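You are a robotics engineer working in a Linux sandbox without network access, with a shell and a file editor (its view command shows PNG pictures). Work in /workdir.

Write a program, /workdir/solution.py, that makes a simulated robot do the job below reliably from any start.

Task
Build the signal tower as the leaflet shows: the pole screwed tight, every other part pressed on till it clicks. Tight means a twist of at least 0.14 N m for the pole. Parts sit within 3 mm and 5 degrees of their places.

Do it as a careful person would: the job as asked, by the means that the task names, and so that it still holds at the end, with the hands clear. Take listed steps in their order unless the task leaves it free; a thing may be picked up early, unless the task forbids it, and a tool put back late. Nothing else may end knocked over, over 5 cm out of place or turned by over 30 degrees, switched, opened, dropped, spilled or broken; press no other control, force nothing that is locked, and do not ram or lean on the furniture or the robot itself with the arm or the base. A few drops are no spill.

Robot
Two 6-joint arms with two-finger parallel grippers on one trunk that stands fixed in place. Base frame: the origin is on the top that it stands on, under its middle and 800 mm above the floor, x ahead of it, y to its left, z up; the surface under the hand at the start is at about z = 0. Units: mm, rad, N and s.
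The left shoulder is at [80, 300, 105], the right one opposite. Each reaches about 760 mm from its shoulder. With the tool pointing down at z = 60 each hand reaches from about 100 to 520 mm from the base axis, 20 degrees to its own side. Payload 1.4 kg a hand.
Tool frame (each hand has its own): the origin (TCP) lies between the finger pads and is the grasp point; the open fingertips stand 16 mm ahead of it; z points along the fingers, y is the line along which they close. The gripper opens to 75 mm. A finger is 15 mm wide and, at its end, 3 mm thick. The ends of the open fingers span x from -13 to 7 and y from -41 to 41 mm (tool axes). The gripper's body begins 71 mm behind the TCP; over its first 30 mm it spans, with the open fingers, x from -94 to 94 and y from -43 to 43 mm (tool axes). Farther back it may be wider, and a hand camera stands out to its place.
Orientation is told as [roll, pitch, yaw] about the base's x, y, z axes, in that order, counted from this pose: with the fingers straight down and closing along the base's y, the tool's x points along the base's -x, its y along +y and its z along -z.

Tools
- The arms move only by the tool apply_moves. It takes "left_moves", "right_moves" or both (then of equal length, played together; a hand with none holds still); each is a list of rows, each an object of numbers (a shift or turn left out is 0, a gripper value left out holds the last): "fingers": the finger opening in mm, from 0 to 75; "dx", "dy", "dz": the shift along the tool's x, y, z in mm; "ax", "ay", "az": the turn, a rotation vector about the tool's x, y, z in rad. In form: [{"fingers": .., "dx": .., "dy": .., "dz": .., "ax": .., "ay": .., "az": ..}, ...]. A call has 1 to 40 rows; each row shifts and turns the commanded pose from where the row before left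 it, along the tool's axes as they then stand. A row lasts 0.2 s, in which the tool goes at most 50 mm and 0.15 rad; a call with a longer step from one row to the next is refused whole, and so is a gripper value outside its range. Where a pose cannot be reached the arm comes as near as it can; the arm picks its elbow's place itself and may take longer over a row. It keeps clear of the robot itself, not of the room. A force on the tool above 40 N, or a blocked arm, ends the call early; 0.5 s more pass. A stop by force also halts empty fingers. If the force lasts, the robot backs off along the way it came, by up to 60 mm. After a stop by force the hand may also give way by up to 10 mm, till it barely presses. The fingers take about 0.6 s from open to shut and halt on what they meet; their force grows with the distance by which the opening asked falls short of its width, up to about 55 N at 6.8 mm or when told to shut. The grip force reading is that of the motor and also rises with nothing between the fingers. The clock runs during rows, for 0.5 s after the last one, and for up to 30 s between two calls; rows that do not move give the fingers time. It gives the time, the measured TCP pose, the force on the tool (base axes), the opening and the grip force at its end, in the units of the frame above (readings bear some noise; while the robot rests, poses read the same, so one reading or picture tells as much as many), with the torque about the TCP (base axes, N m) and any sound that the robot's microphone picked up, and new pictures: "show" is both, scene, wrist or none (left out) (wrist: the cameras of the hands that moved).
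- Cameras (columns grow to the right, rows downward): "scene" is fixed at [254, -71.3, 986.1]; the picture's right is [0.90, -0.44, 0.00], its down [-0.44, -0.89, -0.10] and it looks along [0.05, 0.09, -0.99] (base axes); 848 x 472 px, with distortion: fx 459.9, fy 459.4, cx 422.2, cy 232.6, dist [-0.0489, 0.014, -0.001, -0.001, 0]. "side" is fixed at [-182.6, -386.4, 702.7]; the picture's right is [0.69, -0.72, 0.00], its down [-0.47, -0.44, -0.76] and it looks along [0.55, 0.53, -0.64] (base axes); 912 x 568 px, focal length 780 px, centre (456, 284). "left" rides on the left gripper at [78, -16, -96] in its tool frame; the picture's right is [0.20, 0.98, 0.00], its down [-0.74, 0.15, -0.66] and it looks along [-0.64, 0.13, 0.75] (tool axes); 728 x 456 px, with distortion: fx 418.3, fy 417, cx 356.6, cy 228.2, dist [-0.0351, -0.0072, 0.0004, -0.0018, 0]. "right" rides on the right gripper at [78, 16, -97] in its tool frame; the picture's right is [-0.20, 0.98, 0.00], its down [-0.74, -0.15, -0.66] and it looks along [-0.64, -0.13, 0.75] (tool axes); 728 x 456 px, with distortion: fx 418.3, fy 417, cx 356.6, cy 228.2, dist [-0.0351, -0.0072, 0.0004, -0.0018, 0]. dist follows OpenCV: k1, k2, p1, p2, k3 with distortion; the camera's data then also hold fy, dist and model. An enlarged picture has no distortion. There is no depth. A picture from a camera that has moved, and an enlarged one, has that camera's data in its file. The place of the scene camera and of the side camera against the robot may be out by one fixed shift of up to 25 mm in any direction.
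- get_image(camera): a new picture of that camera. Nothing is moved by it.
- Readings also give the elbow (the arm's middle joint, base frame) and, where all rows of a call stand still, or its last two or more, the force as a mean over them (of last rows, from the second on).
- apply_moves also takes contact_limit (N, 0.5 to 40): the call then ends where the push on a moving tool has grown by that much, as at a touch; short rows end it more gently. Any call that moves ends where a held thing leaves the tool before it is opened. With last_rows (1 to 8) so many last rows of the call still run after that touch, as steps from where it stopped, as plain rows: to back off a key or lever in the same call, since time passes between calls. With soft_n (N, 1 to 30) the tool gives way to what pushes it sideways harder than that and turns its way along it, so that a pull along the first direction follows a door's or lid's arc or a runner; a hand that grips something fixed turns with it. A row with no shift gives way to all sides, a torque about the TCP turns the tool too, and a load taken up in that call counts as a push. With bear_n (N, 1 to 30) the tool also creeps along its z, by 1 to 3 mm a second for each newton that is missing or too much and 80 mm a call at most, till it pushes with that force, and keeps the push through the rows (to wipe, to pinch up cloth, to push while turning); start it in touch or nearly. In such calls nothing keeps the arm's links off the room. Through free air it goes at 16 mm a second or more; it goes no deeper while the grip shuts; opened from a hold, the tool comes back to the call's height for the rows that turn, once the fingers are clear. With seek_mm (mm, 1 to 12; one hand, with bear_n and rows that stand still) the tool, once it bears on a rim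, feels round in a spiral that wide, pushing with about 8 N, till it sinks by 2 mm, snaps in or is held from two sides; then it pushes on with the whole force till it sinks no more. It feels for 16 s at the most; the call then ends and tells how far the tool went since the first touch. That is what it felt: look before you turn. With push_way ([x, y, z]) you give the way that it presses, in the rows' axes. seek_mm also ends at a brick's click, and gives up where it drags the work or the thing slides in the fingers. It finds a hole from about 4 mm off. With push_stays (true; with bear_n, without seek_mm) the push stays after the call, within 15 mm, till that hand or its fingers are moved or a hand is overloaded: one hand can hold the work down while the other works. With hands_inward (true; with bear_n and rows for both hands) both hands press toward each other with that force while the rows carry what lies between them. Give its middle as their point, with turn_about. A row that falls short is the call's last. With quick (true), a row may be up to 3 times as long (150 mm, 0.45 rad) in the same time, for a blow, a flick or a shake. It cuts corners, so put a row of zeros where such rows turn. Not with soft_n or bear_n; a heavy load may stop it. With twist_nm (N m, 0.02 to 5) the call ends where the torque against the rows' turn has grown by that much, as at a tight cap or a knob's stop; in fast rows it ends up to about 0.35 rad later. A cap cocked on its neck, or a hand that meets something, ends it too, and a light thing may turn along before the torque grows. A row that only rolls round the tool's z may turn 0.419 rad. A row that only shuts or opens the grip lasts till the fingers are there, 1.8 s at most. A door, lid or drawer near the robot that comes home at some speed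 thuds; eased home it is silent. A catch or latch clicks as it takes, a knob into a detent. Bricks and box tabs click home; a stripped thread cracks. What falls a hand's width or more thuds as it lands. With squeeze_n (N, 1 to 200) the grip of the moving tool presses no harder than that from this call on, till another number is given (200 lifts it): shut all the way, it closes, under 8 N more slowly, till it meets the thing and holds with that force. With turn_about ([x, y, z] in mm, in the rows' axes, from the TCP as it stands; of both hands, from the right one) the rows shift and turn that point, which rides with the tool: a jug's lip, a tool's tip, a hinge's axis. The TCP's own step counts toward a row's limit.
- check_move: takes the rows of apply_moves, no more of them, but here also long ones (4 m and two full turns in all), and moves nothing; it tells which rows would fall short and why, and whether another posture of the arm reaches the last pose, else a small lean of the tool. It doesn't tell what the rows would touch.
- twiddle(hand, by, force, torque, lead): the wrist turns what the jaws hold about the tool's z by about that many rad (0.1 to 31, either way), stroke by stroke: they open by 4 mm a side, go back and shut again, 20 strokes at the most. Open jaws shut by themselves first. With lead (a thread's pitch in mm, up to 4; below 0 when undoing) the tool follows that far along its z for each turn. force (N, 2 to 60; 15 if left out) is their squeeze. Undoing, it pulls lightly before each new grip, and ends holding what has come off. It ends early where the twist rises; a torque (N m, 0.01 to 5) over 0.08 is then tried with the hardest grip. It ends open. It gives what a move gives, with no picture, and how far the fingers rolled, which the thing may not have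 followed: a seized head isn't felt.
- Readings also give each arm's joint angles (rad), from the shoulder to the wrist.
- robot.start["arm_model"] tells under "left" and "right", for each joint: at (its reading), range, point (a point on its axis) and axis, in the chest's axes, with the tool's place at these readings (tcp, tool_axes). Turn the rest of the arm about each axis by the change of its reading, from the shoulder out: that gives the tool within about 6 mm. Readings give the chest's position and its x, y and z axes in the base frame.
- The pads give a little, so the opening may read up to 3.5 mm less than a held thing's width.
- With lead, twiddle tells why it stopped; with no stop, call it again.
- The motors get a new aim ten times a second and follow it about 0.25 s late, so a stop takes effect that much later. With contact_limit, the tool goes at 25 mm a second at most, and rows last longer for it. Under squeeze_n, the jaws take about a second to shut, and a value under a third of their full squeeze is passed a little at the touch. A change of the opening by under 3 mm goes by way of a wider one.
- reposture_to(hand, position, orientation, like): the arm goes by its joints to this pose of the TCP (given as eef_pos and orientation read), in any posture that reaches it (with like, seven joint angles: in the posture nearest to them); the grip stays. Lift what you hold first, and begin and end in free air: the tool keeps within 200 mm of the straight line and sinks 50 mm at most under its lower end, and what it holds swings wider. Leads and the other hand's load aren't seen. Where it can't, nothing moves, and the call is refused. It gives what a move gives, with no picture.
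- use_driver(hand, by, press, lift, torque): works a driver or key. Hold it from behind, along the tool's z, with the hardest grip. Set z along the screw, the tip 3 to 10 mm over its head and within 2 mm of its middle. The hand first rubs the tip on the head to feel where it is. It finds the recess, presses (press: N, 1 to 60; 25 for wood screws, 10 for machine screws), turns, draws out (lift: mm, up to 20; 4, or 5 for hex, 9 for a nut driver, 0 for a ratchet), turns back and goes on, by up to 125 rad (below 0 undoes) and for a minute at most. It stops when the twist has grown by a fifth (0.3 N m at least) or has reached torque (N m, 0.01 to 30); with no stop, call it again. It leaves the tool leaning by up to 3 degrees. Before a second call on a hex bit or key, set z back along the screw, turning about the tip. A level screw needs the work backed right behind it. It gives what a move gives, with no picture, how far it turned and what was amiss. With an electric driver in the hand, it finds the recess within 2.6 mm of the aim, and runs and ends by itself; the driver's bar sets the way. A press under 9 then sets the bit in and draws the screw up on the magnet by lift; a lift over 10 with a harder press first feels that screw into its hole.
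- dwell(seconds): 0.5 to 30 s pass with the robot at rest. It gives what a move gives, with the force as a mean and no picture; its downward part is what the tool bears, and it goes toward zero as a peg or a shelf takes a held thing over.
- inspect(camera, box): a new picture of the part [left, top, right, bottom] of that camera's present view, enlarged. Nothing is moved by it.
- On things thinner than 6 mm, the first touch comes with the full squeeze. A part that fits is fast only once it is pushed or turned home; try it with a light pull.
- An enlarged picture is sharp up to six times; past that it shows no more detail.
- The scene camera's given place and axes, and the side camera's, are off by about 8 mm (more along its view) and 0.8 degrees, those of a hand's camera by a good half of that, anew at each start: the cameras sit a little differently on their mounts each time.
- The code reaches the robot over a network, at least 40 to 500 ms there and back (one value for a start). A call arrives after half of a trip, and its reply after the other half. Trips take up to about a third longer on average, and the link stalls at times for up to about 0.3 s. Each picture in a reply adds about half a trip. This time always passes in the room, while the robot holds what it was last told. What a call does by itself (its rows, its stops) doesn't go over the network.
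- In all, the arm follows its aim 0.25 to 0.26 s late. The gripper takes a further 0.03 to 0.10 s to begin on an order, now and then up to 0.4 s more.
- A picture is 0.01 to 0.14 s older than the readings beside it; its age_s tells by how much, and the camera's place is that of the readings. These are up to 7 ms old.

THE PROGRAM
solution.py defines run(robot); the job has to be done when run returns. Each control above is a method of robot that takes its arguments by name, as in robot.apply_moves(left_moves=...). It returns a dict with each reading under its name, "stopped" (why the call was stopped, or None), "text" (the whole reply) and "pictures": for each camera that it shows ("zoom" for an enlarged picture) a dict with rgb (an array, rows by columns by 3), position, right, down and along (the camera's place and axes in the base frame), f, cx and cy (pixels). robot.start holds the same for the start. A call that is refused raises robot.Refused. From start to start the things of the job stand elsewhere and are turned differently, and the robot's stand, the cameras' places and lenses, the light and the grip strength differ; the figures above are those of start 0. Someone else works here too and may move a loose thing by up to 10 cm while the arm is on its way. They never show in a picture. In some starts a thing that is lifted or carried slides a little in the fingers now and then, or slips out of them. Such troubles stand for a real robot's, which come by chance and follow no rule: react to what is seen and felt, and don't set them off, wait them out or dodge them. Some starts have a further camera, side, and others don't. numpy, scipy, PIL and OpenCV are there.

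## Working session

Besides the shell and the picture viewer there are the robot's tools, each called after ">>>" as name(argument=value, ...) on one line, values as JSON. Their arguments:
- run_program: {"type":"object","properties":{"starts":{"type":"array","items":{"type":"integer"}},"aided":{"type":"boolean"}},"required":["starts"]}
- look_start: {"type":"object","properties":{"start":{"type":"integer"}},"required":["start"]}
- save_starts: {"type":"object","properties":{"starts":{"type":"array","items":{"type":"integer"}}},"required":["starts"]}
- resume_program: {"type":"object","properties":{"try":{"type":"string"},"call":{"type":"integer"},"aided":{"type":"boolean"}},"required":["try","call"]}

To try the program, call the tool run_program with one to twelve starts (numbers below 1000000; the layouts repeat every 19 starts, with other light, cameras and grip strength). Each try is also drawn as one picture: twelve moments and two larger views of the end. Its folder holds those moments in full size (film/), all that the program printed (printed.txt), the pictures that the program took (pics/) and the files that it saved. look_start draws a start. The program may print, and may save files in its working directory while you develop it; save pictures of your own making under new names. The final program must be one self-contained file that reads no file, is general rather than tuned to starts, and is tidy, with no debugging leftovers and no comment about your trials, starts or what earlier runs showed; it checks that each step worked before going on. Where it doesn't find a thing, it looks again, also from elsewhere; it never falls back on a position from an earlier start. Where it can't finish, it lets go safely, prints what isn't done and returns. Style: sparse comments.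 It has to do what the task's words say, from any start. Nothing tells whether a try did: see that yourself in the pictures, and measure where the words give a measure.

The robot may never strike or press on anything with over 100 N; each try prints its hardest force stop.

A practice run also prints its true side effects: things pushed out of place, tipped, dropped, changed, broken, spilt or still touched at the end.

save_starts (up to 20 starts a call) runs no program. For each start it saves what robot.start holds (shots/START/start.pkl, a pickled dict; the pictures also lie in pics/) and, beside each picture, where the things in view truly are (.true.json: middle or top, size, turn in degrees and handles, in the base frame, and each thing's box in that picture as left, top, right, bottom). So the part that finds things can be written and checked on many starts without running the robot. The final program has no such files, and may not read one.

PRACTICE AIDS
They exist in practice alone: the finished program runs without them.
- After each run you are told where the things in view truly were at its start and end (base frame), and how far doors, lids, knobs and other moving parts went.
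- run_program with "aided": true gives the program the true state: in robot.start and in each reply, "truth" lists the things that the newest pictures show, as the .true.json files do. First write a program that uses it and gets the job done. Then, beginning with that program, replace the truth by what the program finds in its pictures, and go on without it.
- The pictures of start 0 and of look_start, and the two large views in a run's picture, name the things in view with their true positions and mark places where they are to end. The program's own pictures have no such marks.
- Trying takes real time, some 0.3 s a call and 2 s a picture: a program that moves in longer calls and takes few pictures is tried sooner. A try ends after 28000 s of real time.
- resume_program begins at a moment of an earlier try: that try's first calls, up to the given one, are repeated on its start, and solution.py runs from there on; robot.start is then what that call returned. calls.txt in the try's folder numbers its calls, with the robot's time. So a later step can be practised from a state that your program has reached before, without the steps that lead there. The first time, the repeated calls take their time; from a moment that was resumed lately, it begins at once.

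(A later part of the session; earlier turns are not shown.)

```bash
cd /workdir && cat src/a_geometry.py src/b_shapes.py
```

```text
"""Builds the signal tower: screws the pole onto the foot, then presses the other parts on in the leaflet's order."""
import re
from dataclasses import dataclass
from functools import lru_cache

import cv2
import numpy as np
from scipy import ndimage
from scipy.optimize import least_squares
from scipy.spatial.transform import Rotation

UP = np.array([0., 0, 1])
DOWN = np.diag([-1., 1, -1])


def unit(v):
    return v / np.maximum(np.sqrt((v * v).sum(-1, keepdims=True)), 1e-9)


def length(v):
    return np.linalg.norm(v, axis=-1)


def rot(v):
    return Rotation.from_rotvec(np.reshape(v, (-1, 3))).as_matrix().reshape(np.shape(v) + (3,))


def rotvec(R):
    return Rotation.from_matrix(R).as_rotvec()


def about(axis, angle):
    return rot(np.multiply.outer(angle, np.eye(3)[axis]))


def heading(angle):
    return np.stack([np.cos(angle), np.sin(angle), 0 * angle], -1)


def bearing(v):
    return np.arctan2(v[..., 1], v[..., 0])


def grid(*values):
    """All combinations of the values, as one flat array for each."""
    return [g.ravel() for g in np.meshgrid(*values, indexing="ij")]


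def frame_of(axis):
    x, y, z = axis
    sign = 1. if z >= 0 else -1.
    a = -1 / (sign + z)
    return np.array([[1 + sign * x * x * a, x * y * a, x], [sign * x * y * a, sign + y * y * a, y], [-sign * x, -y, z]])


def degrees_between(a, b):
    return np.degrees(np.arccos(np.clip(a @ b, -1, 1)))


def turn_between(a, b):
    return rot(unit(np.cross(a, b)) * np.radians(degrees_between(a, b)))


class Setback(Exception):
    """A step did not work; it may on another try."""


# ---------------------------------------------------------------- kinematics

class Chain:
    """One arm. Joint angles: swing, shoulder, elbow, wrist pitch, wrist side, roll."""
    LOW = np.array([-2.3, -1.3, .42, -1.536, -1.4, -2.059])
    HIGH = np.array([2.3, 2., 2.95, 1.536, 1.4, 2.059])
    OFFSET, UPPER, FORE, BEND, WRIST = 20., 264., np.hypot(245, 60), np.arctan2(60, 245), 74.
    TOOL = np.array([44., 0, 166.3])

    def __init__(self, base):
        self.base = base

    def links(self, q):
        """Shoulder, elbow, wrist, the crossing of the last two axes, TCP; and the tool's axes."""
        out = heading(q[..., 0])
        def along(angle):
            return out * np.sin(angle)[..., None] + UP * np.cos(angle)[..., None]
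        pitch = q[..., 1] + q[..., 2] + q[..., 3]
        shoulder = self.base + self.OFFSET * out
        elbow = shoulder + self.UPPER * along(q[..., 1])
        wrist = elbow + self.FORE * along(q[..., 1] + q[..., 2] - self.BEND)
        cross = wrist + self.WRIST * along(pitch)
        R = about(2, q[..., 0]) @ about(1, pitch - np.pi) @ about(0, q[..., 4]) @ about(2, q[..., 5]) @ DOWN
        return shoulder, elbow, wrist, cross, cross + R @ self.TOOL, R

    def pose(self, q):
        return self.links(q)[4:]

    def joints(self, p, R):
        """Joint angles of tool poses, NaN where they are out of reach."""
        w = p - R @ self.TOOL - self.base
        swing = bearing(w)
        M = about(2, -swing) @ R @ DOWN
        pitch = np.arctan2(M[..., 0, 2], M[..., 2, 2]) + np.pi
        r = np.hypot(w[..., 0], w[..., 1]) - self.OFFSET - self.WRIST * np.sin(pitch)
        z = w[..., 2] - self.WRIST * np.cos(pitch)
        c = (r ** 2 + z ** 2 - self.UPPER ** 2 - self.FORE ** 2) / (2 * self.UPPER * self.FORE)
        knee = np.arccos(np.where(abs(c) < 1, c, np.nan))
        lift = np.arctan2(r, z) - np.arctan2(self.FORE * np.sin(knee), self.UPPER + self.FORE * np.cos(knee))
        return np.stack([swing, lift, knee + self.BEND, pitch - lift - knee - self.BEND,
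                         -np.arcsin(np.clip(M[..., 1, 2], -1, 1)), np.arctan2(M[..., 1, 0], M[..., 1, 1])], -1)

    def jacobian(self, q, point):
        """Motion of a point that rides with the tool (rows 0 to 2) and its turn (rows 3 to 5) for each joint."""
        shoulder, elbow, wrist, cross, _, R = self.links(q)
        side = heading(q[0] + np.pi / 2)
        axes = np.array([UP, side, side, side, np.cross(side, unit(wrist - cross)), -R[:, 2]])
        return np.c_[np.cross(axes, point - np.array([self.base, shoulder, elbow, wrist, cross, cross])), axes].T


# ---------------------------------------------------------------- shapes

class Shape:
    """A round part: its outline (radius, height) from bottom to top, and the circles that show on it.

    A circle is (radius, height, and the slopes in degrees of the two faces that must look at the camera).
    Edges lower than shaded are lost in the part's shadow; lower than bare it lacks the part's colour.
    """

    def __init__(self, outline, circles, bulk=None, shaded=-1, bare=-1):
        self.outline = np.array(outline, float)
        self.circles = np.array(circles, float)
        self.radius, self.height = self.outline.max(0)
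        self.shaded, self.bare = shaded, bare
        self.bulk = bulk or [(self.radius, self.height)]
        d = unit(np.diff(self.outline, axis=0))
        self.normals = np.c_[d[:, 1], -d[:, 0]]

    def inside(self, X, margin):
        z = X[..., 2]
        r = np.interp(z, self.outline[1:-1, 1], self.outline[1:-1, 0])
        return (z > -margin) & (z < self.height + margin) & (np.hypot(X[..., 0], X[..., 1]) < r + margin)

    @lru_cache(maxsize=None)
    def samples(self, step):
        """Points on the rings, with the normals of the faces that meet there; and points on the walls."""
        corners = [(*p, a, b, False) for p, a, b in zip(self.outline[1:-1], self.normals[:-1], self.normals[1:])
                   if a[0] * b[1] > a[1] * b[0]]
        drawn = [(r, z, *heading(np.radians(slopes))[:, :2], True) for r, z, *slopes in self.circles]
        rings = []
        for r, z, a, b, always in corners + drawn:
            out = heading(np.linspace(0, 2 * np.pi, max(12, int(2 * np.pi * r / step)), endpoint=False))
            rings.append((r * out + z * UP, np.cross(UP, out), a[0] * out + a[1] * UP, b[0] * out + b[1] * UP,
                          np.full(len(out), always)))
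        walls = [(*(p + (i + .5) / count * (q - p)), *n) for p, q, n in zip(self.outline, self.outline[1:], self.normals)
                 if n[0] > .3 for count in [int(np.linalg.norm(q - p) / step + .3)] for i in range(count)]
        return [np.concatenate(column) for column in zip(*rings)], np.reshape(walls, (-1, 4))

    def edges(self, eye, step):
        """Points and tangents of the edges seen from eye, all in the shape's own frame."""
        (X, T, A, B, always), walls = self.samples(1.25 ** round(np.log(step) / np.log(1.25)))
        sight = unit(eye - X)
        a, b = (sight * A).sum(1), (sight * B).sum(1)
        shown = np.where(always, np.minimum(a, b) > .05, a * b < 0)
        r, z, nr, nz = np.tile(walls.T, 2)[..., None]
        c = (r - nz * (eye[2] - z) / nr)[:, 0] / max(np.hypot(eye[0], eye[1]), 1e-6)
        out = heading(bearing(eye) + np.arccos(np.clip(c, -1, 1)) * np.repeat([-1, 1], len(walls)))
        X, T = np.vstack([X[shown], (r * out + z * UP)[abs(c) < 1]]), np.vstack([T[shown], (nr * UP - nz * out)[abs(c) < 1]])
        depths = 1.5 * ((2 * self.radius + self.height) / 1.5) ** (np.arange(13)[:, None] / 13)
        seen = ~self.inside(X[:, None] + unit(eye - X)[:, None] * depths, -.25).any(1) & (X[:, 2] > self.shaded)
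        return X[seen], T[seen]


FOOT = Shape([(0, 0), (60, 0), (60, 14), (59.4, 15.4), (58, 16), (5.5, 22), (5.5, 33), (4.8, 34), (0, 34)],
             [(4.8, 34, 40, 90), (5.3, 22, 0, 80), (59.6, 15, 0, 80)], bulk=[(60, 17), (30, 20), (6, 34)], shaded=1)
SCREWS = 43.7 * heading(np.arange(4) * np.pi / 2) + 20.9 * UP
POLE = Shape([(0, 0), (11.6, 0), (12.35, .9), (12.35, 49.7), (11.9, 50), (8.9, 50), (8.9, 60.4), (7.4, 62), (0, 62)],
             [(12.3, 14.3, 0, 0), (12.15, 49.9, 0, 90), (7.4, 62, 45, 90), (12, .4, -90, 0), (6.5, 0, -90, -90)])
SOCKET = [(8.4, 0, 90, 90), (6.25, 0, 90, 90), (20.8, -1.6, 0, 45)]
RECESS = [(24.1, .5, -90, 0), (21.3, 0, -90, -90)]
TERMINAL = Shape([(0, 0), (23.9, 0), (24.75, .9), (24.7, 31.2), (23.9, 32), (20.85, 32), (20.85, 36.4), (19.2, 38), (0, 38)],
                 [*np.add(SOCKET, [0, 38, 0, 0]), (24.7, 31.2, 0, 45), (24.75, 13.5, 0, 0), (24.7, 24.3, 0, 0), RECESS[0],
                  (9.3, 0, -90, -90)])
LENS = Shape([(0, 0), (23.7, 0), (24.5, .9), (24.5, 41.6), (24.1, 42), (20.8, 42), (20.8, 46.4), (19.2, 48), (0, 48)],
             [*np.add(SOCKET, [0, 48, 0, 0]), (24.25, 41.9, 0, 90), (20.85, 42, 0, 90), *RECESS])
LAMP = Shape([(0, 0), (3.2, 0), (4.6, 1.5), (4.6, 9), (8.45, 9), (8.45, 30), (7.4, 31), (0, 31)],
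             [(8.25, 30.5, 0, 90), (8.45, 9, -90, 0)], bare=8.9)
COVER = Shape([(0, 0), (23.85, 0), (24.85, 1), (24.85, 15), (24.6, 16), (23.85, 16.7), (22.85, 17), (0, 17)],
              [(24.85, 8.45, 0, 0), *RECESS])


@dataclass(frozen=True)
class Part:
    """A piece of the tower, and the height of its underside there."""
    name: str
    shape: Shape
    colour: str
    seat: float


BASE = Part("foot", FOOT, "black", 0)
STACK = [Part("pole", POLE, "metal", 23), Part("terminal unit", TERMINAL, "black", 73),
         Part("green lamp", LAMP, "green", 102.5), Part("green lens", LENS, "green", 106),
         Part("yellow lamp", LAMP, "yellow", 144.5), Part("yellow lens", LENS, "yellow", 148),
         Part("red lamp", LAMP, "red", 186.5), Part("red lens", LENS, "red", 190), Part("top cover", COVER, "black", 232)]


@dataclass
class Pose:
    """Where a round part is: the middle of its underside, and its axis."""
    p: np.ndarray
    axis: np.ndarray

    def at(self, height):
        return self.p + height * self.axis

    def out_of(self, p, R):
        return Pose(p + R @ self.p, R @ self.axis)

    def within(self, p, R):
        return Pose((self.p - p) @ R, self.axis @ R)

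    @property
    def tilt(self):
        return degrees_between(self.axis, UP)


def solid(shape, pose, margin=1.):
    return lambda X: shape.inside((X - pose.p) @ frame_of(pose.axis), margin)


# Along the tool's z: the x of a finger's slanted edge, and the finger's thickness. Its straight edge is at x = 7.
FINGER_Z = np.array([-71., -55, -42, -35, -20, 0, 16])
FINGER_X = np.array([-96., -94, -66, -55, -39, -17, -6])
FINGER_THICK = np.array([30., 30, 28, 24, 16, 9, 3])
FINGER_EDGE = 7.
PAD_EDGE = np.array([(5.3, 0, 15), (-5.7, 0, 15), (-17.8, 0, 1.5), (-28, 0, -11)])
TIP = np.array([0., 0, 15])


def in_fingers(X, opening, margin):
    x, y, z = X[..., 0], abs(X[..., 1]) - opening / 2, X[..., 2]
    return ((z < FINGER_Z[-1] + margin) & (x < FINGER_EDGE + margin) & (x > np.interp(z, FINGER_Z, FINGER_X) - margin)
            & (y > -margin) & (y < np.interp(z, FINGER_Z, FINGER_THICK) + margin))
```

```bash
cd /workdir && cat src/c_vision.py
```

```text
# ---------------------------------------------------------------- vision

HUES = {"red": (358, 12), "yellow": (43, 8), "green": (135, 22), "blue": (217, 12)}


def ramp(x, zero, one):
    return np.clip((x - zero) / (one - zero), 0, 1)


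def sample(image, u):
    """The image's values at a list or a table of picture points."""
    values = cv2.remap(image, np.float32(u).reshape(len(u), -1, 2), None, cv2.INTER_LINEAR)
    return values.reshape(u.shape[:-1] + image.shape[2:])


def doubled(n):
    """Directions with twice their angle, so that opposite ones count alike."""
    return np.float32(np.c_[n[:, 0] ** 2 - n[:, 1] ** 2, 2 * n[:, 0] * n[:, 1]])


def camera_pose(picture):
    u, _, v = np.linalg.svd(np.array([picture["right"], picture["down"], picture["along"]]).T)
    return np.array(picture["position"], float), u @ v


class Eye:
    """A camera without distortion, and the solids known to block its sight."""

    def __init__(self, picture, t, R, blockers=()):
        self.t, self.R, self.blockers = t, R, list(blockers)
        self.f = np.array([picture["f"], picture.get("fy", picture["f"])])
        self.c = np.array([picture["cx"], picture["cy"]])
        self.size = np.array(picture["rgb"].shape[1::-1])

    def project(self, X):
        c = (X - self.t) @ self.R
        return self.f * c[..., :2] / np.maximum(c[..., 2:], 1) + self.c

    def on_level(self, u, z):
        d = np.concatenate([(u - self.c) / self.f, np.ones(u.shape[:-1] + (1,))], -1) @ self.R.T
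        return self.t + d * (z - self.t[2]) / np.minimum(d[..., 2:], -.05)

    def scale(self, X):
        return self.f[0] / max((X - self.t) @ self.R[:, 2], 1)

    def holds(self, u, margin=4):
        return ((u > margin) & (u < self.size - margin)).all(-1)

    def sees(self, X):
        seen = self.holds(self.project(X))
        if not self.blockers:
            return seen
        rays = X[:, None] + unit(self.t - X)[:, None] * np.r_[0:60:2., 60:300:4.][:, None]
        ahead = (rays - self.t) @ self.R[:, 2] > 20
        for blocker in self.blockers:
            seen &= ~(blocker(rays) & ahead).any(1)
        return seen

    def outline(self, shape, pose, step):
        F = frame_of(pose.axis)
        X, T = shape.edges((self.t - pose.p) @ F, step)
        return X @ F.T + pose.p, T @ F.T

    def share_seen(self, shape, pose):
        return self.sees(self.outline(shape, pose, 4.)[0]).mean()

    def trace(self, X, T):
        """Picture points and picture normals of edge points with tangents."""
        u = self.project(X)
        d = unit(self.project(X + .1 * T) - u)
        return u, np.c_[-d[:, 1], d[:, 0]]

    def pull(self, X, n):
        """How far the picture of each point X moves along n for a shift of X."""
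        c = (X - self.t) @ self.R
        return np.c_[n * self.f, -(n * self.f * c[:, :2]).sum(1) / c[:, 2]] / c[:, 2:] @ self.R.T


class View(Eye):
    """A picture; grain tells the direction of the edge at each pixel."""

    def __init__(self, picture, t, R, blockers=()):
        super().__init__(picture, t, R, blockers)
        self.rgb, self.tints = picture["rgb"], {}
        if np.any(picture.get("dist", 0)):
            K = np.array([[self.f[0], 0, self.c[0]], [0, self.f[1], self.c[1]], [0, 0, 1]])
            self.rgb = cv2.undistort(self.rgb, K, np.array(picture["dist"], float))
        self.tone = cv2.GaussianBlur(np.sqrt(self.rgb.astype(np.float32) + 10), (0, 0), .8)
        gx, gy = cv2.Sobel(self.tone, -1, 1, 0) / 8, cv2.Sobel(self.tone, -1, 0, 1) / 8
        self.contrast = (gx * gx + gy * gy).sum(2, keepdims=True)
        self.grain = np.dstack([(gx * gx - gy * gy).sum(2), 2 * (gx * gy).sum(2)]) / (self.contrast + .01)

    def tint(self, colour):
        """How surely each pixel has a colour, from 0 to 1."""
        if colour not in self.tints:
            hue, saturation, value = cv2.split(cv2.cvtColor(self.rgb.astype(np.float32), cv2.COLOR_RGB2HSV))
            chroma = saturation * value / (value + 40)
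            if colour in HUES:
                middle, width = HUES[colour]
                tint = ramp(chroma, .14, .3) * ramp(abs((hue - middle + 180) % 360 - 180), width + 8, width)
            elif colour == "brass":
                tint = ramp(self.tone[..., 0] - self.tone[..., 2], .8, 1.8)
            elif colour == "black":
                tint = ramp(chroma, .3, .18) * ramp(value, 150, 110)
            else:
                tint = np.maximum(ramp(chroma, .3, .18), self.tint("blue"))
            self.tints[colour] = tint
        return self.tints[colour]

    def snap(self, u, n, reach):
        """Offset along n from u to the likeliest edge, and that edge's strength."""
        s = np.arange(-np.ceil(reach) - 1, np.ceil(reach) + 1.01, .5)
        across = u[:, None] + n[:, None] * s[:, None]
        t = np.c_[-n[:, 1], n[:, 0]][:, None]
        line = np.mean([cv2.remap(self.tone, (across + k * t).astype(np.float32), None, cv2.INTER_LINEAR,
                                  borderMode=cv2.BORDER_REPLICATE) for k in (-1.5, 0, 1.5)], 0)
        g = np.linalg.norm(line[:, 2:] - line[:, :-2], axis=2)
        before, g, after, s = g[:, :-2], g[:, 1:-1], g[:, 2:], s[2:-2]
        peak = (g >= after) & (g > before)
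        best = np.arange(len(u)), (peak * g / (g + .4) * np.exp(-.8 * (s / reach) ** 2)).argmax(1)
        a, b, c, peak = before[best], g[best], after[best], peak[best]
        return s[best[1]] + peak * .25 * (a - c) / np.minimum(a - 2 * b + c, -1e-6), b * peak


def robust_step(J, off, strength, reach, prior, prior_off):
    x = np.zeros(J.shape[1])
    for _ in range(5):
        w = strength ** 2 / (strength ** 2 + .02) / (1 + ((off - J @ x) / (.35 * reach)) ** 2) * 60 / len(off) / reach ** 2
        x = np.linalg.solve((J.T * w) @ J + prior, J.T @ (w * off) + prior @ prior_off)
    return x


def fit(view, shape, pose, reach=2.5, prior=None, spread=(30., 30., 30.), tilt_spread=20.):
    """Pulls the shape's edges onto the picture's; the spreads tell how far it may stray from the prior pose."""
    prior, half, k = prior or pose, shape.height / 2, view.scale(pose.at(shape.height / 2))
    weight = np.diag(np.r_[spread, np.radians(np.resize(tilt_spread, 2))] ** -2.)
    for mm in np.r_[np.geomspace(reach, .5, 7), .4, .4]:
        X, T = view.outline(shape, pose, max(.7, 4 / k))
        seen = view.sees(X)
        if seen.sum() < max(12, .25 * len(X)):
            break
        X, T, F, px = X[seen], T[seen], frame_of(pose.axis), max(mm * k, 1.5)
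        u, n = view.trace(X, T)
        off, strength = view.snap(u, n, px)
        a = view.pull(X, n)
        x = robust_step(np.c_[a, np.cross(X - pose.at(half), a) @ F[:, :2]], off, strength, px, weight,
                        np.r_[prior.at(half) - pose.at(half), np.cross(pose.axis, prior.axis) @ F[:, :2]])
        axis = rot(F[:, :2] @ x[3:]) @ pose.axis
        pose = Pose(pose.at(half) + x[:3] - half * axis, axis)
    return pose


def sketch(view, part, pose, step):
    """What a part should look like: edge points with their normals, and (colour, weight, points) for its faces."""
    shape, F, k = part.shape, frame_of(pose.axis), view.scale(pose.p)
    X, T = view.outline(shape, pose, step)
    body = view.project(X[(X - pose.p) @ pose.axis > shape.bare])
    rim = body[np.argmax(heading(np.arange(0, 6.28, .2))[:, :2] @ body.T, 1)]
    middle, facing = rim.mean(0), unit(view.t - pose.p) @ pose.axis
    faces = [(part.colour, .6, np.vstack([middle + share * (rim - middle) for share in (.4, .6, .8)]))]
    if part.colour in HUES:
        faces.append((part.colour, -.5, rim + 3.5 * k * unit(rim - middle)))
    if part.colour == "black" and shape is not FOOT and facing > .3:
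        ring = view.project(pose.at(shape.height) + 7.6 * heading(np.arange(0, 6.28, .2)) @ F.T)
        faces.append(("brass", .3 if shape is TERMINAL else -.3, ring))
    if shape is POLE and abs(facing) < .6:
        height, across = grid(np.arange(3, 49, step), (-8, -4, 4, 8))
        sheen = pose.at(height[:, None]) + across[:, None] * unit(np.cross(view.t - pose.p, pose.axis))
        X, T = np.vstack([X, sheen]), np.vstack([T, 0 * sheen + pose.axis])
    return X, *view.trace(X, T), faces


def likeness(view, part, pose, colours=1.):
    """How well the picture shows that part in that pose, up to 1; with colours=0, by its edges alone."""
    X, u, n, faces = sketch(view, part, pose, max(.7, 3 / view.scale(pose.p)))
    seen = view.sees(X)
    if seen.sum() < max(12, .3 * len(X)):
        return 0.
    score = np.mean([(sample(view.grain, u + s * n) * doubled(n)).sum(1) for s in (-.5, .5)], 0)[seen].mean()
    return score + colours * sum(weight * sample(view.tint(colour), at).mean() - max(weight, 0) for colour, weight, at in faces)


def slide(view, part, poses, radius, level=False, peaks=1):
    """Slides the sketch of each pose over the picture by up to radius mm. Gives (match, pose), best first."""
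    shape = part.shape
    middle = poses[0].at(shape.height / 2)
    zoom = min(1., 1.2 / view.scale(middle))
    k = zoom * view.scale(middle)
    m, pad = int(radius * k) + 1, int(k * (np.hypot(shape.radius, shape.height / 2) * 1.5 + 20))
    corner = view.project(middle) - (m + pad) / zoom
    colours = [part.colour, "brass"] if part.colour == "black" else [part.colour]
    patch = np.dstack([cv2.warpAffine(layer, np.c_[np.eye(2), -corner], (int(2 * (m + pad) / zoom),) * 2)
                       for layer in (view.grain, *map(view.tint, colours))])
    patch = cv2.GaussianBlur(cv2.resize(patch, (2 * (m + pad),) * 2, interpolation=cv2.INTER_AREA), (0, 0), .7 * k)
    found = []
    for pose in poses:
        _, u, n, faces = sketch(view, part, pose, 1.5)
        marks = [(u, slice(2), doubled(n))] + [(at, 2 + colours.index(colour), weight / 2) for colour, weight, at in faces]
        stencil = np.zeros((2 * pad, 2 * pad, patch.shape[2]), np.float32)
        for at, layer, value in marks:
            column, row = np.clip(np.round((at - corner + .5) * zoom - .5).astype(int) - m, 0, 2 * pad - 1).T
            np.add.at(stencil[..., layer], (row, column), value / len(at))
        x, y, w, h = cv2.boundingRect(np.uint8(stencil.any(2)))
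        match = cv2.matchTemplate(patch[y:y + h + 2 * m, x:x + w + 2 * m], stencil[y:y + h, x:x + w], cv2.TM_CCORR)
        match -= sum(max(weight, 0) / 2 for _, weight, _ in faces)
        middle = pose.at(shape.height / 2)
        for _ in range(peaks):
            _, best, _, at = cv2.minMaxLoc(match)
            cv2.circle(match, at, int(k * shape.radius), -9, -1)
            shift = view.R[:, :2] @ (np.array(at) - m) / zoom / view.scale(middle)
            if level:
                shift = view.on_level(view.project(middle + shift), middle[2]) - middle
            found.append((best, Pose(pose.p + shift, pose.axis)))
    return sorted(found, key=lambda f: -f[0])


def polish(view, part, starts, **prior):
    """Fits from each start, then from starts around the best pose until that stays the best. Gives (likeness, pose)."""
    random, half = np.random.default_rng(0), part.shape.height / 2
    starts, score, pose, stale = list(starts), -np.inf, None, 0
    while starts or stale < (4 if score > .7 else 9):
        if not starts:
            size, sight = 1 + stale % 3, unit(pose.at(half) - view.t)
            axis = rot(.035 * size * random.normal(size=3)) @ pose.axis
            starts = [Pose(pose.at(half) + size * (.5 * random.normal(size=3) + 2 * random.normal() * sight) - half * axis, axis)]
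            stale += 1
        other = fit(view, part.shape, starts.pop(0), **prior)
        merit = likeness(view, part, other, 0)
        if merit > score + .005:
            score, pose, stale = merit, other, 0
    return score, pose


def refind(view, part, pose, radius, depths=(0.,), **prior):
    """Finds a part that is within radius mm of pose and turned about alike. Gives (likeness, pose)."""
    sight = unit(pose.p - view.t)
    starts = slide(view, part, [Pose(pose.p + d * sight, pose.axis) for d in depths], radius)
    return polish(view, part, [pose] + [start for _, start in starts[:2]], **prior)


def resting_height(shape, axis):
    """The height of a part's middle over what it rests on."""
    return abs(axis[2]) * shape.height / 2 + length(axis[:2]) * shape.radius


def resting(shape, spot, tilts):
    """Poses with the part's middle over a spot, tipped by these angles in all directions."""
    poses = []
    for tilt in np.radians(tilts):
        count = max(1, round(np.sin(tilt) * (14 + shape.height / 4)))
        axes = np.sin(tilt) * heading(np.arange(count) * 2 * np.pi / count) + np.cos(tilt) * UP
        poses += [Pose(spot + resting_height(shape, axis) * UP - shape.height / 2 * axis, axis) for axis in axes]
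    return poses


def climb(view, part, pose):
    """Tips a pose and moves it along the line of sight for as long as its sketch gets better."""
    half, turn = part.shape.height / 2, .17
    for _ in range(7):
        middle = pose.at(half)
        axes = rot(turn * heading(np.arange(0, 6.2, 1.05)) @ frame_of(pose.axis).T) @ pose.axis
        nearer = [Pose(pose.p + k * turn * (view.t - middle), pose.axis) for k in (0, -.2, .2)]
        best = slide(view, part, nearer + [Pose(middle - half * axis, axis) for axis in axes], 4)[0][1]
        if best.axis is pose.axis and abs((best.p - pose.p) @ view.R[:, 2]) < .1:
            turn /= 2
        pose = best
        if turn < .04:
            break
    return pose


def search(view, part, spots, radius, tilts, count, close=False):
    """Looks for a part within radius of spots on the table. Gives (likeness, pose), best first."""
    shape, starts, chosen = part.shape, [], []
    for spot in spots:
        starts += slide(view, part, resting(shape, spot, tilts), radius, level=True, peaks=1 + (radius > 30))
    for _, start in sorted(starts, key=lambda s: -s[0] - .05 * s[1].axis[2]):
        near = [c for c in chosen if np.linalg.norm(c.at(shape.height / 2) - start.at(shape.height / 2)) < 15]
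        if len(chosen) < count and len(near) < 4:
            chosen += [start] * all(degrees_between(c.axis, start.axis) > 20 for c in near)
    if close:
        chosen += [climb(view, part, start) for start in chosen]
    poses = [fit(view, shape, start, spread=(10, 10, 6), tilt_spread=1. if part is BASE else 15.) for start in chosen]
    return sorted(((likeness(view, part, pose) + .04 * pose.axis[2], pose) for pose in poses), key=lambda f: -f[0])


def search_all(view, part, thorough=False):
    """Looks for a part on all of the table that a picture shows."""
    shape = part.shape
    if part.colour in HUES:
        _, _, stats, middles = cv2.connectedComponentsWithStats(np.uint8(view.tint(part.colour) > .5))
        spots = view.on_level(middles[1:], 6 + shape.height / 2)
        areas = stats[1:, cv2.CC_STAT_AREA] / np.array([view.scale(spot) for spot in spots]) ** 2
        spots, radius = spots[(areas > .7 * shape.radius ** 2) & (areas < 16 * shape.radius ** 2)], shape.radius + 2
    else:
        spots, radius = np.transpose(grid(*(np.arange(low + 75, high, 150) for low, high in AREA.T), [0])), 77
    spots[:, 2] = 0 if part is BASE else 6
    tilts = (0,) if part is BASE else (0, 30, 90, 180) if thorough else (0, 20) if part.colour == "black" else (0, 90)
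    return search(view, part, spots[view.holds(view.project(spots), -60)], radius, tilts, 12)


def find_tips(views, t, R, opening):
    """The point between the fingertips in the frame of a hand's camera, which sits at about t, R in the tool's frame."""
    blend = np.uint8(np.mean([view.rgb for view in views], 0))
    view = View(dict(rgb=blend, f=views[0].f[0], fy=views[0].f[1], cx=views[0].c[0], cy=views[0].c[1]), t, R)
    share = np.linspace(.1, .9, 10)[:, None, None]
    X = (PAD_EDGE[:-1] + share * np.diff(PAD_EDGE, axis=0)).reshape(-1, 3) + [0, opening / 2, 0]
    X, T = np.vstack([X, X * [1, -1, 1]]), np.tile(np.diff(PAD_EDGE, axis=0), (2 * len(share), 1))
    found = []
    for shift in np.transpose(grid(range(-8, 9, 4), range(-8, 9, 4), range(-16, 17, 8))) @ R.T:
        for px in (8, 5, 3, 2, 1.5, 1.5):
            u, n = view.trace(X + shift, unit(T))
            off, strength = view.snap(u, n, px)
            shift = shift + robust_step(view.pull(X + shift, n), off, strength, px, np.eye(3) / 100, -shift)
        found.append((np.mean(strength / (strength + .2) * (abs(off) < .8)), (TIP + shift - t) @ R))
    return max(found, key=lambda f: f[0])[1]


def find_screws(view, foot):
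    """The foot's middle and axes in the camera's frame, by the dark sockets of its screws; None unless all four show."""
    x, y = np.meshgrid(*[np.arange(-58, 58, .25)] * 2)
    u = view.project(foot.at(SCREWS[0, 2]) + np.dstack([x, y]) @ frame_of(foot.axis)[:, :2].T)
    flat = sample(view.tone.mean(2), u)
    ring = np.min([ndimage.shift(flat, 11 * way[:2], order=0) for way in heading(np.arange(0, 6.2, .52))], 0)
    depth = cv2.GaussianBlur(ring - flat, (0, 0), 2) * (abs(np.hypot(x, y) - SCREWS[0, 0]) < 11)
    spots = {}
    for _ in SCREWS:
        at = np.unravel_index(depth.argmax(), depth.shape)
        if depth[at] < .5:
            return None
        distance = np.hypot(x - x[at], y - y[at])
        dark = np.maximum(flat[at] + .8 * depth[at] - flat, 0) * (distance < 2.6)
        spots[np.arctan2(y[at], x[at])] = np.average(u.reshape(-1, 2), 0, np.minimum(dark, .5 * dark.max()).ravel())
        depth[distance < 40] = 0
    rays = (np.array([spots[angle] for angle in sorted(spots)]) - view.c) / view.f
    _, turn, p = cv2.solvePnP(SCREWS, rays, np.eye(3), None)
    p, R = p.ravel(), rot(turn.ravel())
    X = p + SCREWS @ R.T
    return (p, R) if abs(X[:, :2] - rays * X[:, 2:]).max() < .2 else None
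```

```bash
cd /workdir && cat src/d_arm.py src/e_world.py
```

```text
# ---------------------------------------------------------------- arms

# How far an arm may differ from its data: joint offsets, base shift, the camera's shift and turn, and its focal length.
ARM_SPREAD = np.array([.01, .005, .008, .035, .04, .035, 1.5, 1.5, 1.5, 3, 3, 7, .005, .005, .005, .004])


class Arm:
    """An arm with its calibration. Poses and joint angles are the true ones, unless they are called read."""
    FRICTION = np.array([.005, .010, .012, .009, .006, .006])
    STIFFNESS = np.array([80., 80, 80, 10, 10, 10])

    def __init__(self, robot, name):
        self.robot, self.name = robot, name
        start = robot.start
        self.side = 1 if name == "left" else -1
        points = np.array(start["arm_model"][name]["point"]) + start["chest position"]
        self.nominal = Chain(np.array([*points[0, :2], points[1, 2]]))
        self.take(start)
        self.aim, self.grip, self.held, self.latched = self.read.copy(), 75., None, False
        self.plain = start["pictures"][name]
        p, R = self.nominal.pose(self.read)
        t, C = camera_pose(self.plain)
        self.mount = (t - p) @ R, R.T @ C
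        self.lever = self.nominal.jacobian(self.read, p)[:3]
        self.adjust(np.zeros(len(ARM_SPREAD)))

    def adjust(self, errors):
        """Takes on a calibration. The readings tend to be true at the start pose, so the base moves against the offsets."""
        self.offsets, shift, self.mount_error, stretch = np.split(errors, [6, 9, 15])
        self.chain = Chain(self.nominal.base + shift - .8 * self.lever @ self.offsets)
        self.zoom = 1 + stretch[0]

    def take(self, reply):
        R = Rotation.from_euler("xyz", reply[self.name + "_orientation"]).as_matrix() @ DOWN
        self.read = self.nominal.joints(np.array(reply[self.name + "_eef_pos"]), R)
        self.opening = reply[self.name + "_opening"]
        self.reply = reply
        for sound in re.findall("snap|click|pop", "".join(re.findall("heard:.*", reply["text"]))):
            self.latched = sound != "pop"

    @property
    def q(self):
        return self.read + self.offsets

    def pose(self, q=None):
        return self.chain.pose(self.q if q is None else q)

    def joints(self, p, R):
        return self.chain.joints(p, R)

    def room(self, q):
        """The distance to the nearest joint limit; negative where q can't be had."""
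        both = np.stack([q, q - self.offsets])
        return np.nan_to_num(np.minimum(both - Chain.LOW, Chain.HIGH - both).min((0, -1)), nan=-1)

    def grips(self, shape):
        return -5 < self.opening - 2 * shape.radius < 2.5

    def camera(self, q):
        p, R = self.pose(q)
        C = R @ self.mount[1]
        return p + R @ self.mount[0] + C @ self.mount_error[:3], C @ rot(self.mount_error[3:])

    def eye(self, q, picture=None):
        """The hand's camera in a posture, with a picture if there is one."""
        (p, R), opening = self.pose(q), self.opening
        fingers = [lambda X: in_fingers((X - p) @ R, opening, 1.5)]
        eye = View(picture, *self.camera(q), fingers) if picture else Eye(self.plain, *self.camera(q), fingers)
        eye.f = eye.f * self.zoom
        return eye

    def look(self, at=None, half=None):
        """A picture of the hand's camera; with at, enlarged to about half mm around that point."""
        if at is None:
            return self.eye(self.q, self.robot.get_image(camera=self.name)["pictures"][self.name])
        eye = self.eye(self.q)
        reach = eye.size * np.clip(half * eye.scale(at) / eye.size[1], .09, .49)
        u = np.clip(eye.project(at), reach, eye.size - reach)
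        box = np.r_[u - reach, u + reach].round().tolist()
        return self.eye(self.q, self.robot.inspect(camera=self.name, box=box)["pictures"]["zoom"])

    def between(self, a, b, step):
        """Postures from a (left out) to b, no more than a row apart."""
        p, R = self.nominal.pose(np.linspace(a, b, 9))
        rows = max(length(np.diff(p, axis=0)).max() / step, length(rotvec(R[:-1].transpose(0, 2, 1) @ R[1:])).max() / .135)
        return list(np.linspace(a, b, int(8 * rows) + 2)[1:])

    def play(self, stations, fingers=None, step=40., **options):
        """Moves through postures, with one row for each that is near."""
        self.grip = self.grip if fingers is None else fingers
        if np.isnan(stations).any():
            raise Setback("a pose is out of reach")
        path = [self.aim]
        for q in [*stations, stations[-1]]:
            path += self.between(path[-1], np.clip(q - self.offsets, Chain.LOW + .004, Chain.HIGH - .004), step)
        for first in range(1, len(path), 40):
            aims = np.array(path[first - 1:first + 40])
            p, R = self.nominal.pose(aims)
            steps = np.c_[np.einsum("nij,ni->nj", R[:-1], np.diff(p, axis=0)), rotvec(R[:-1].transpose(0, 2, 1) @ R[1:])]
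            rows = [dict(zip(("dx", "dy", "dz", "ax", "ay", "az"), row.tolist())) for row in steps]
            rows[0]["fingers"] = float(self.grip)
            self.take(self.robot.apply_moves(**{self.name + "_moves": rows}, **options))
            self.aim = aims[-1]
            if self.reply["stopped"] or "out of reach" in self.reply["text"]:
                self.aim = self.read.copy()
                raise Setback(self.reply["stopped"] or "a pose is out of reach")

    def fingers(self, opening, **options):
        self.play([self.aim + self.offsets] * 3, opening, **options)

    def synchronise(self):
        """Rows are relative, and stops lose count of them: this tells the arm its aim outright."""
        p, R = self.nominal.pose(self.aim)
        self.take(self.robot.reposture_to(hand=self.name, position=p.tolist(), like=list(self.reply[self.name + "_joint angles"]),
                                          orientation=Rotation.from_matrix(R @ DOWN).as_euler("xyz").tolist()))

    def line(self, p, R, step=6.):
        """Postures along the straight way to a pose."""
        p0, R0 = self.pose()
        s = np.linspace(0, 1, int(length(p - p0) / step) + 2)[1:, None]
        return self.joints(p0 + s * (p - p0), R0 @ rot(s * rotvec(R0.T @ R)))

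    def glide(self, p, R, within=np.inf, step=6.):
        """A short, exact move: each joint is led by as much as friction holds it back. Gives the miss."""
        for _ in range(3):
            way = self.line(p, R, step)
            self.play(way + self.FRICTION * np.tanh((way - self.q) / .002))
            miss = length(p - self.pose()[0])
            if miss < within:
                break
        return miss

    def loaded(self, q, point, force):
        """The aim with which the soft joints, held in posture q, push with a force at a point."""
        return q + force @ self.chain.jacobian(q, point)[:3] / 1000 / self.STIFFNESS


def calibrate(arms, sightings, tips):
    """Adjusts the arms so that all sightings agree on the foot. Gives the foot's place, and the worst miss.

    sightings holds (arm, read joints, the foot's middle and axes in the camera's frame), tips each arm's fingertips in it.
    """
    def feet():
        return [(t + C @ (p * [1, 1, arm.zoom]), C @ R) for arm, read, p, R in sightings for t, C in [arm.camera(read + arm.offsets)]]

    def misses(x):
        out = [x[3:]]
        for arm, tip, errors in zip(arms, tips, x[3:].reshape(len(arms), -1)):
            arm.adjust(errors * ARM_SPREAD)
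            t, C = arm.mount
            out.append((t + C @ (arm.mount_error[:3] + rot(arm.mount_error[3:]) @ (tip * [1, 1, arm.zoom])) - TIP) / .6)
        for p, R in feet():
            out += [(p - [*x[:2], 0]) / 1.2, np.r_[R[:2, 2], np.sin(4 * (bearing(R[:, 0]) - x[2])) / 4] / .005]
        return np.concatenate(out)

    p, R = feet()[0]
    x = least_squares(misses, np.r_[p[:2], bearing(R[:, 0]), np.zeros(len(ARM_SPREAD) * len(arms))]).x
    misses(x)
    foot = np.r_[x[:2], 0]
    return foot, max(length(p - foot) for p, _ in feet())


# ---------------------------------------------------------------- the table from above

AREA = np.array([[40., -380], [640, 520]])
BOARD_TOP, RACK_TOP, CLUTTER_TOP = 12., 24., 75.
LEAFLET_SIZE, LEAFLET_LEAN = np.array([420., 297]), np.radians(64)


def top_view(robot, scale=1.25):
    """Enlarged pictures of the scene camera, joined into one that looks straight down with x up and y to the left."""
    plain = robot.get_image(camera="scene")["pictures"]["scene"]
    whole = View(plain, *camera_pose(plain))
    x, y = np.meshgrid(*(np.arange(high, low, -1 / scale) for low, high in AREA.T), indexing="ij")
    X = np.dstack([x, y, 0 * x])
    u = whole.project(X)
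    shown, coarse = whole.holds(u, 1), sample(whole.rgb, u)
    low, high = u[shown].min(0), u[shown].max(0)
    counts = np.ceil((high - low) / whole.size / whole.scale(X[shown].mean(0)) * scale - .15).astype(int)
    total, weight = coarse * 1e-3, np.full(x.shape + (1,), 1e-3)
    for corner in np.transpose(grid(*map(range, counts))):
        box = np.clip(low + (high - low) / counts * [corner, corner + 1] + [[-8], [8]], 0, whole.size)
        picture = robot.inspect(camera="scene", box=box.round().ravel().tolist())["pictures"]["zoom"]
        tile = Eye(picture, *camera_pose(picture))
        u = tile.project(X)
        depth = np.clip(np.minimum(u, tile.size - 1 - u).min(-1) - 2, 0, 40) * shown
        if depth.any():
            fine = sample(picture["rgb"], u)
            gain = np.median((coarse[depth > 0] + 1.) / (fine[depth > 0] + 1.), 0)
            total, weight = total + fine * gain * depth[..., None] ** 2, weight + depth[..., None] ** 2
    cy, cx = (AREA[1] - whole.t[:2]) * scale
    picture = dict(rgb=np.clip(total / weight, 0, 255).astype(np.uint8), f=scale * whole.t[2], cx=cx, cy=cy)
    return View(picture, whole.t, np.array([[0., -1, 0], [-1, 0, 0], [0, 0, -1]]))


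def leaflet_frame(yaw):
    """Axes along the leaflet's lower edge, up its face, and into it."""
    return about(2, yaw) @ about(1, np.pi / 2 - LEAFLET_LEAN) @ np.array([[0., 0, 1], [1, 0, 0], [0, 1, 0]])


def find_leaflet(view):
    """The middle of the leaflet's lower edge and its yaw: where white paper begins along three sides."""
    paper, half = view.tone.min(2), LEAFLET_SIZE[0] / 2
    rim = np.array([(s, 0, 0, 1) for s in np.linspace(-half, half, 41)]
                   + [(side * half, up, -side, 0) for side in (1, -1) for up in range(10, 130, 12)])
    best = np.array([520., 50, 0])
    for reach, step, depth in (((110, 150, .06), (3, 6, .02), 3.5), ((4, 10, .02), (1, 2, .005), 1.5)):
        x, y, yaw = grid(*(middle + np.arange(-far, far * 1.01, by) for middle, far, by in zip(best, reach, step)))
        axes = leaflet_frame(yaw)[..., :2].transpose(0, 2, 1)
        inner, outer = (sample(paper, view.project(np.c_[x, y, 0 * x][:, None] + (rim[:, :2] + d * rim[:, 2:]) @ axes))
                        for d in (depth, -depth))
        best = np.c_[x, y, yaw][np.clip(inner - outer, -.5, 3).mean(1).argmax()]
    return np.array([*best[:2], 0]), best[2]


def find_layers(view, things):
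    """(height, distance map) for the blue boards, for what is fixed on them, and for clutter."""
    def flat(image, height):
        x, y = np.meshgrid(*(np.arange(low, high) for low, high in AREA.T), indexing="ij")
        return sample(np.float32(image), view.project(np.dstack([x, y, 0 * x + height])))

    def blobs(mask, size):
        return cv2.morphologyEx(np.uint8(mask), cv2.MORPH_OPEN, np.ones((size, size)))

    free = np.ones(view.rgb.shape[:2], np.uint8)
    for shape, pose in things:
        hull = cv2.convexHull(np.int32(view.project(view.outline(shape, pose, 3.)[0])))
        cv2.polylines(cv2.fillPoly(free, [hull], 0), [hull], True, 0, 9)
    blue = cv2.morphologyEx(blobs(flat(view.tint("blue"), BOARD_TOP) > .7, 15), cv2.MORPH_CLOSE, np.ones((45, 45)))
    boards = np.zeros_like(blue)
    for contour in cv2.findContours(blue, cv2.RETR_EXTERNAL, cv2.CHAIN_APPROX_SIMPLE)[0]:
        if cv2.contourArea(contour) > 6000:
            cv2.fillPoly(boards, [np.int32(cv2.boxPoints(cv2.minAreaRect(contour)))], 1)
    racks = blobs(cv2.erode(boards, np.ones((7, 7))) * flat(free * (view.tint("blue") < .3), RACK_TOP - 3) > .5, 6)
    sharp = view.grain * free[..., None] * view.contrast / (view.contrast + .1)
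    texture = cv2.GaussianBlur(length(sharp), (0, 0), 10) - length(cv2.GaussianBlur(sharp, (0, 0), 10))
    clutter = blobs(flat(texture, BOARD_TOP) * (1 - boards) > .2, 20)
    return [(height, cv2.distanceTransform(1 - mask, cv2.DIST_L2, 5) - cv2.distanceTransform(mask, cv2.DIST_L2, 5))
            for height, mask in ((BOARD_TOP, boards), (RACK_TOP, racks), (RACK_TOP, clutter))]


def outside(*excess):
    """Signed distance to a box, from how far a point lies beyond each pair of its faces."""
    return np.sqrt(sum(np.maximum(e, 0) ** 2 for e in excess)) + np.minimum(np.maximum.reduce(excess), 0)


def cylinder(X, pose, radius, height):
    d = X - pose.p
    h = d @ pose.axis
    return outside(np.sqrt(np.maximum(np.einsum("...i,...i", d, d) - h * h, 0)) - radius, abs(h - height / 2) - height / 2)


class World:
    """What stands on the table. The tower is kept in the base frame, all else on the scene camera's map of it."""

    def __init__(self, arms):
        self.fixtures = [(Pose(np.zeros(3), UP), 65, 900)]
        self.fixtures += [(Pose(arm.chain.base * [1, 1, 0], UP), 48, 150) for arm in arms]
        self.leaflet, self.layers = (np.array([470., 50, 0]), 0.), []
        self.leads, self.misses = {}, []
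        self.foot, self.built = None, [BASE]
        self.pairs, self.gain, self.shift = [], 1 + 0j, 0j

    def real(self, X):
        w = self.gain * (X[..., 0] + 1j * X[..., 1]) + self.shift
        return np.stack([w.real, w.imag, X[..., 2]], -1)

    def mapped(self, X):
        w = (X[..., 0] + 1j * X[..., 1] - self.shift) / self.gain
        return np.stack([w.real, w.imag, X[..., 2]], -1)

    def register(self, mapped, real):
        """Ties the map to the base frame by one more point, unless the thing there has moved meanwhile."""
        a, b = complex(*mapped[:2]), complex(*real[:2])
        if self.pairs and abs(self.gain * a + self.shift - b) > 6 + .05 * min(abs(a - known) for known, _ in self.pairs):
            return
        self.pairs.append((a, b))
        da, db = (np.array(self.pairs) - np.mean(self.pairs, 0)).T
        self.gain = (db @ da.conj() + 1e4) / (da @ da.conj() + 1e4)
        self.shift = b - self.gain * a

    def seat(self, part):
        return Pose(self.foot + part.seat * UP, UP)

    def tower(self):
        return [] if self.foot is None else [(part.shape, self.seat(part)) for part in self.built]

    def loose(self, without=None):
        return [(part.shape, pose) for part, (_, pose) in self.leads.items() if part is not without and part not in self.built]

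    def behind_leaflet(self, X):
        s, u, n = np.moveaxis((X - self.leaflet[0]) @ leaflet_frame(self.leaflet[1]), -1, 0)
        return outside(abs(s) - LEAFLET_SIZE[0] / 2, u - LEAFLET_SIZE[1], -n)

    def away(self, X):
        """For each layer: its height, and how far beside it these points of the map are."""
        cell = np.clip(X[..., :2] - AREA[0], 0, AREA[1] - AREA[0] - 1).astype(int)
        return [(height, distances[cell[..., 0], cell[..., 1]]) for height, distances in self.layers]

    def update(self, view, parts):
        """Takes in a top view. Parts that no longer show where they did are looked for anew."""
        tower = [(shape, Pose(self.mapped(pose.p), UP)) for shape, pose in self.tower()]
        view.blockers = [solid(shape, pose, 3.) for shape, pose in tower[1:]]
        self.leaflet = find_leaflet(view)
        for part in [BASE, *parts]:
            score, pose = self.leads.get(part, (0, None))
            if pose is None or (likeness(view, part, pose) < score - .2 and view.share_seen(part.shape, pose) > .9) or part is BASE:
                self.leads.pop(part, None)
                self.leads.update(self.best_lead(view, part))
        if BASE in self.leads:
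            foot = self.real(self.leads[BASE][1].p) * [1, 1, 0]
            if self.foot is None or length(foot - self.foot) > 10:
                self.foot = foot
        self.layers = find_layers(view, tower + [(part.shape, pose) for part, (_, pose) in self.leads.items()])

    def best_lead(self, view, part):
        misses, half = [spot for missed, spot in self.misses if missed is part], part.shape.height / 2
        ranked = []
        for _, pose in search_all(view, part, thorough=len(misses) > 1):
            level = resting_height(part.shape, pose.axis) + (0 if part is BASE else BOARD_TOP / 2)
            middle, score = view.on_level(view.project(pose.at(half)), level), likeness(view, part, pose)
            if self.behind_leaflet(middle) > 0 and score > .15:
                doubt = .3 * sum(length(middle - spot) < 20 for spot in misses)
                ranked.append((score - doubt, Pose(middle - half * pose.axis, pose.axis)))
        if not ranked:
            return {}
        pose = max(ranked, key=lambda r: r[0])[1]
        return {part: (likeness(view, part, pose), pose)}

    def gap(self, X, without=None):
        """Distance from points to the nearest obstacle other than the table."""
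        M = self.mapped(X)
        gaps = [cylinder(X, *fixture) for fixture in self.fixtures] + [self.behind_leaflet(M), outside(X[..., 0] - 65, X[..., 2] - 100, abs(X[..., 1]) - 370)]
        gaps += [cylinder(X, pose, *bulk) for shape, pose in self.tower() for bulk in shape.bulk]
        gaps += [cylinder(M - BOARD_TOP / 2 * UP, pose, *shape.bulk[0]) for shape, pose in self.loose(without)]
        layers = [outside(away, X[..., 2] - height) for height, away in self.away(M)]
        return np.min(gaps + layers[:2] + [np.maximum(unsure, 2.5) for unsure in layers[2:]], 0)
```

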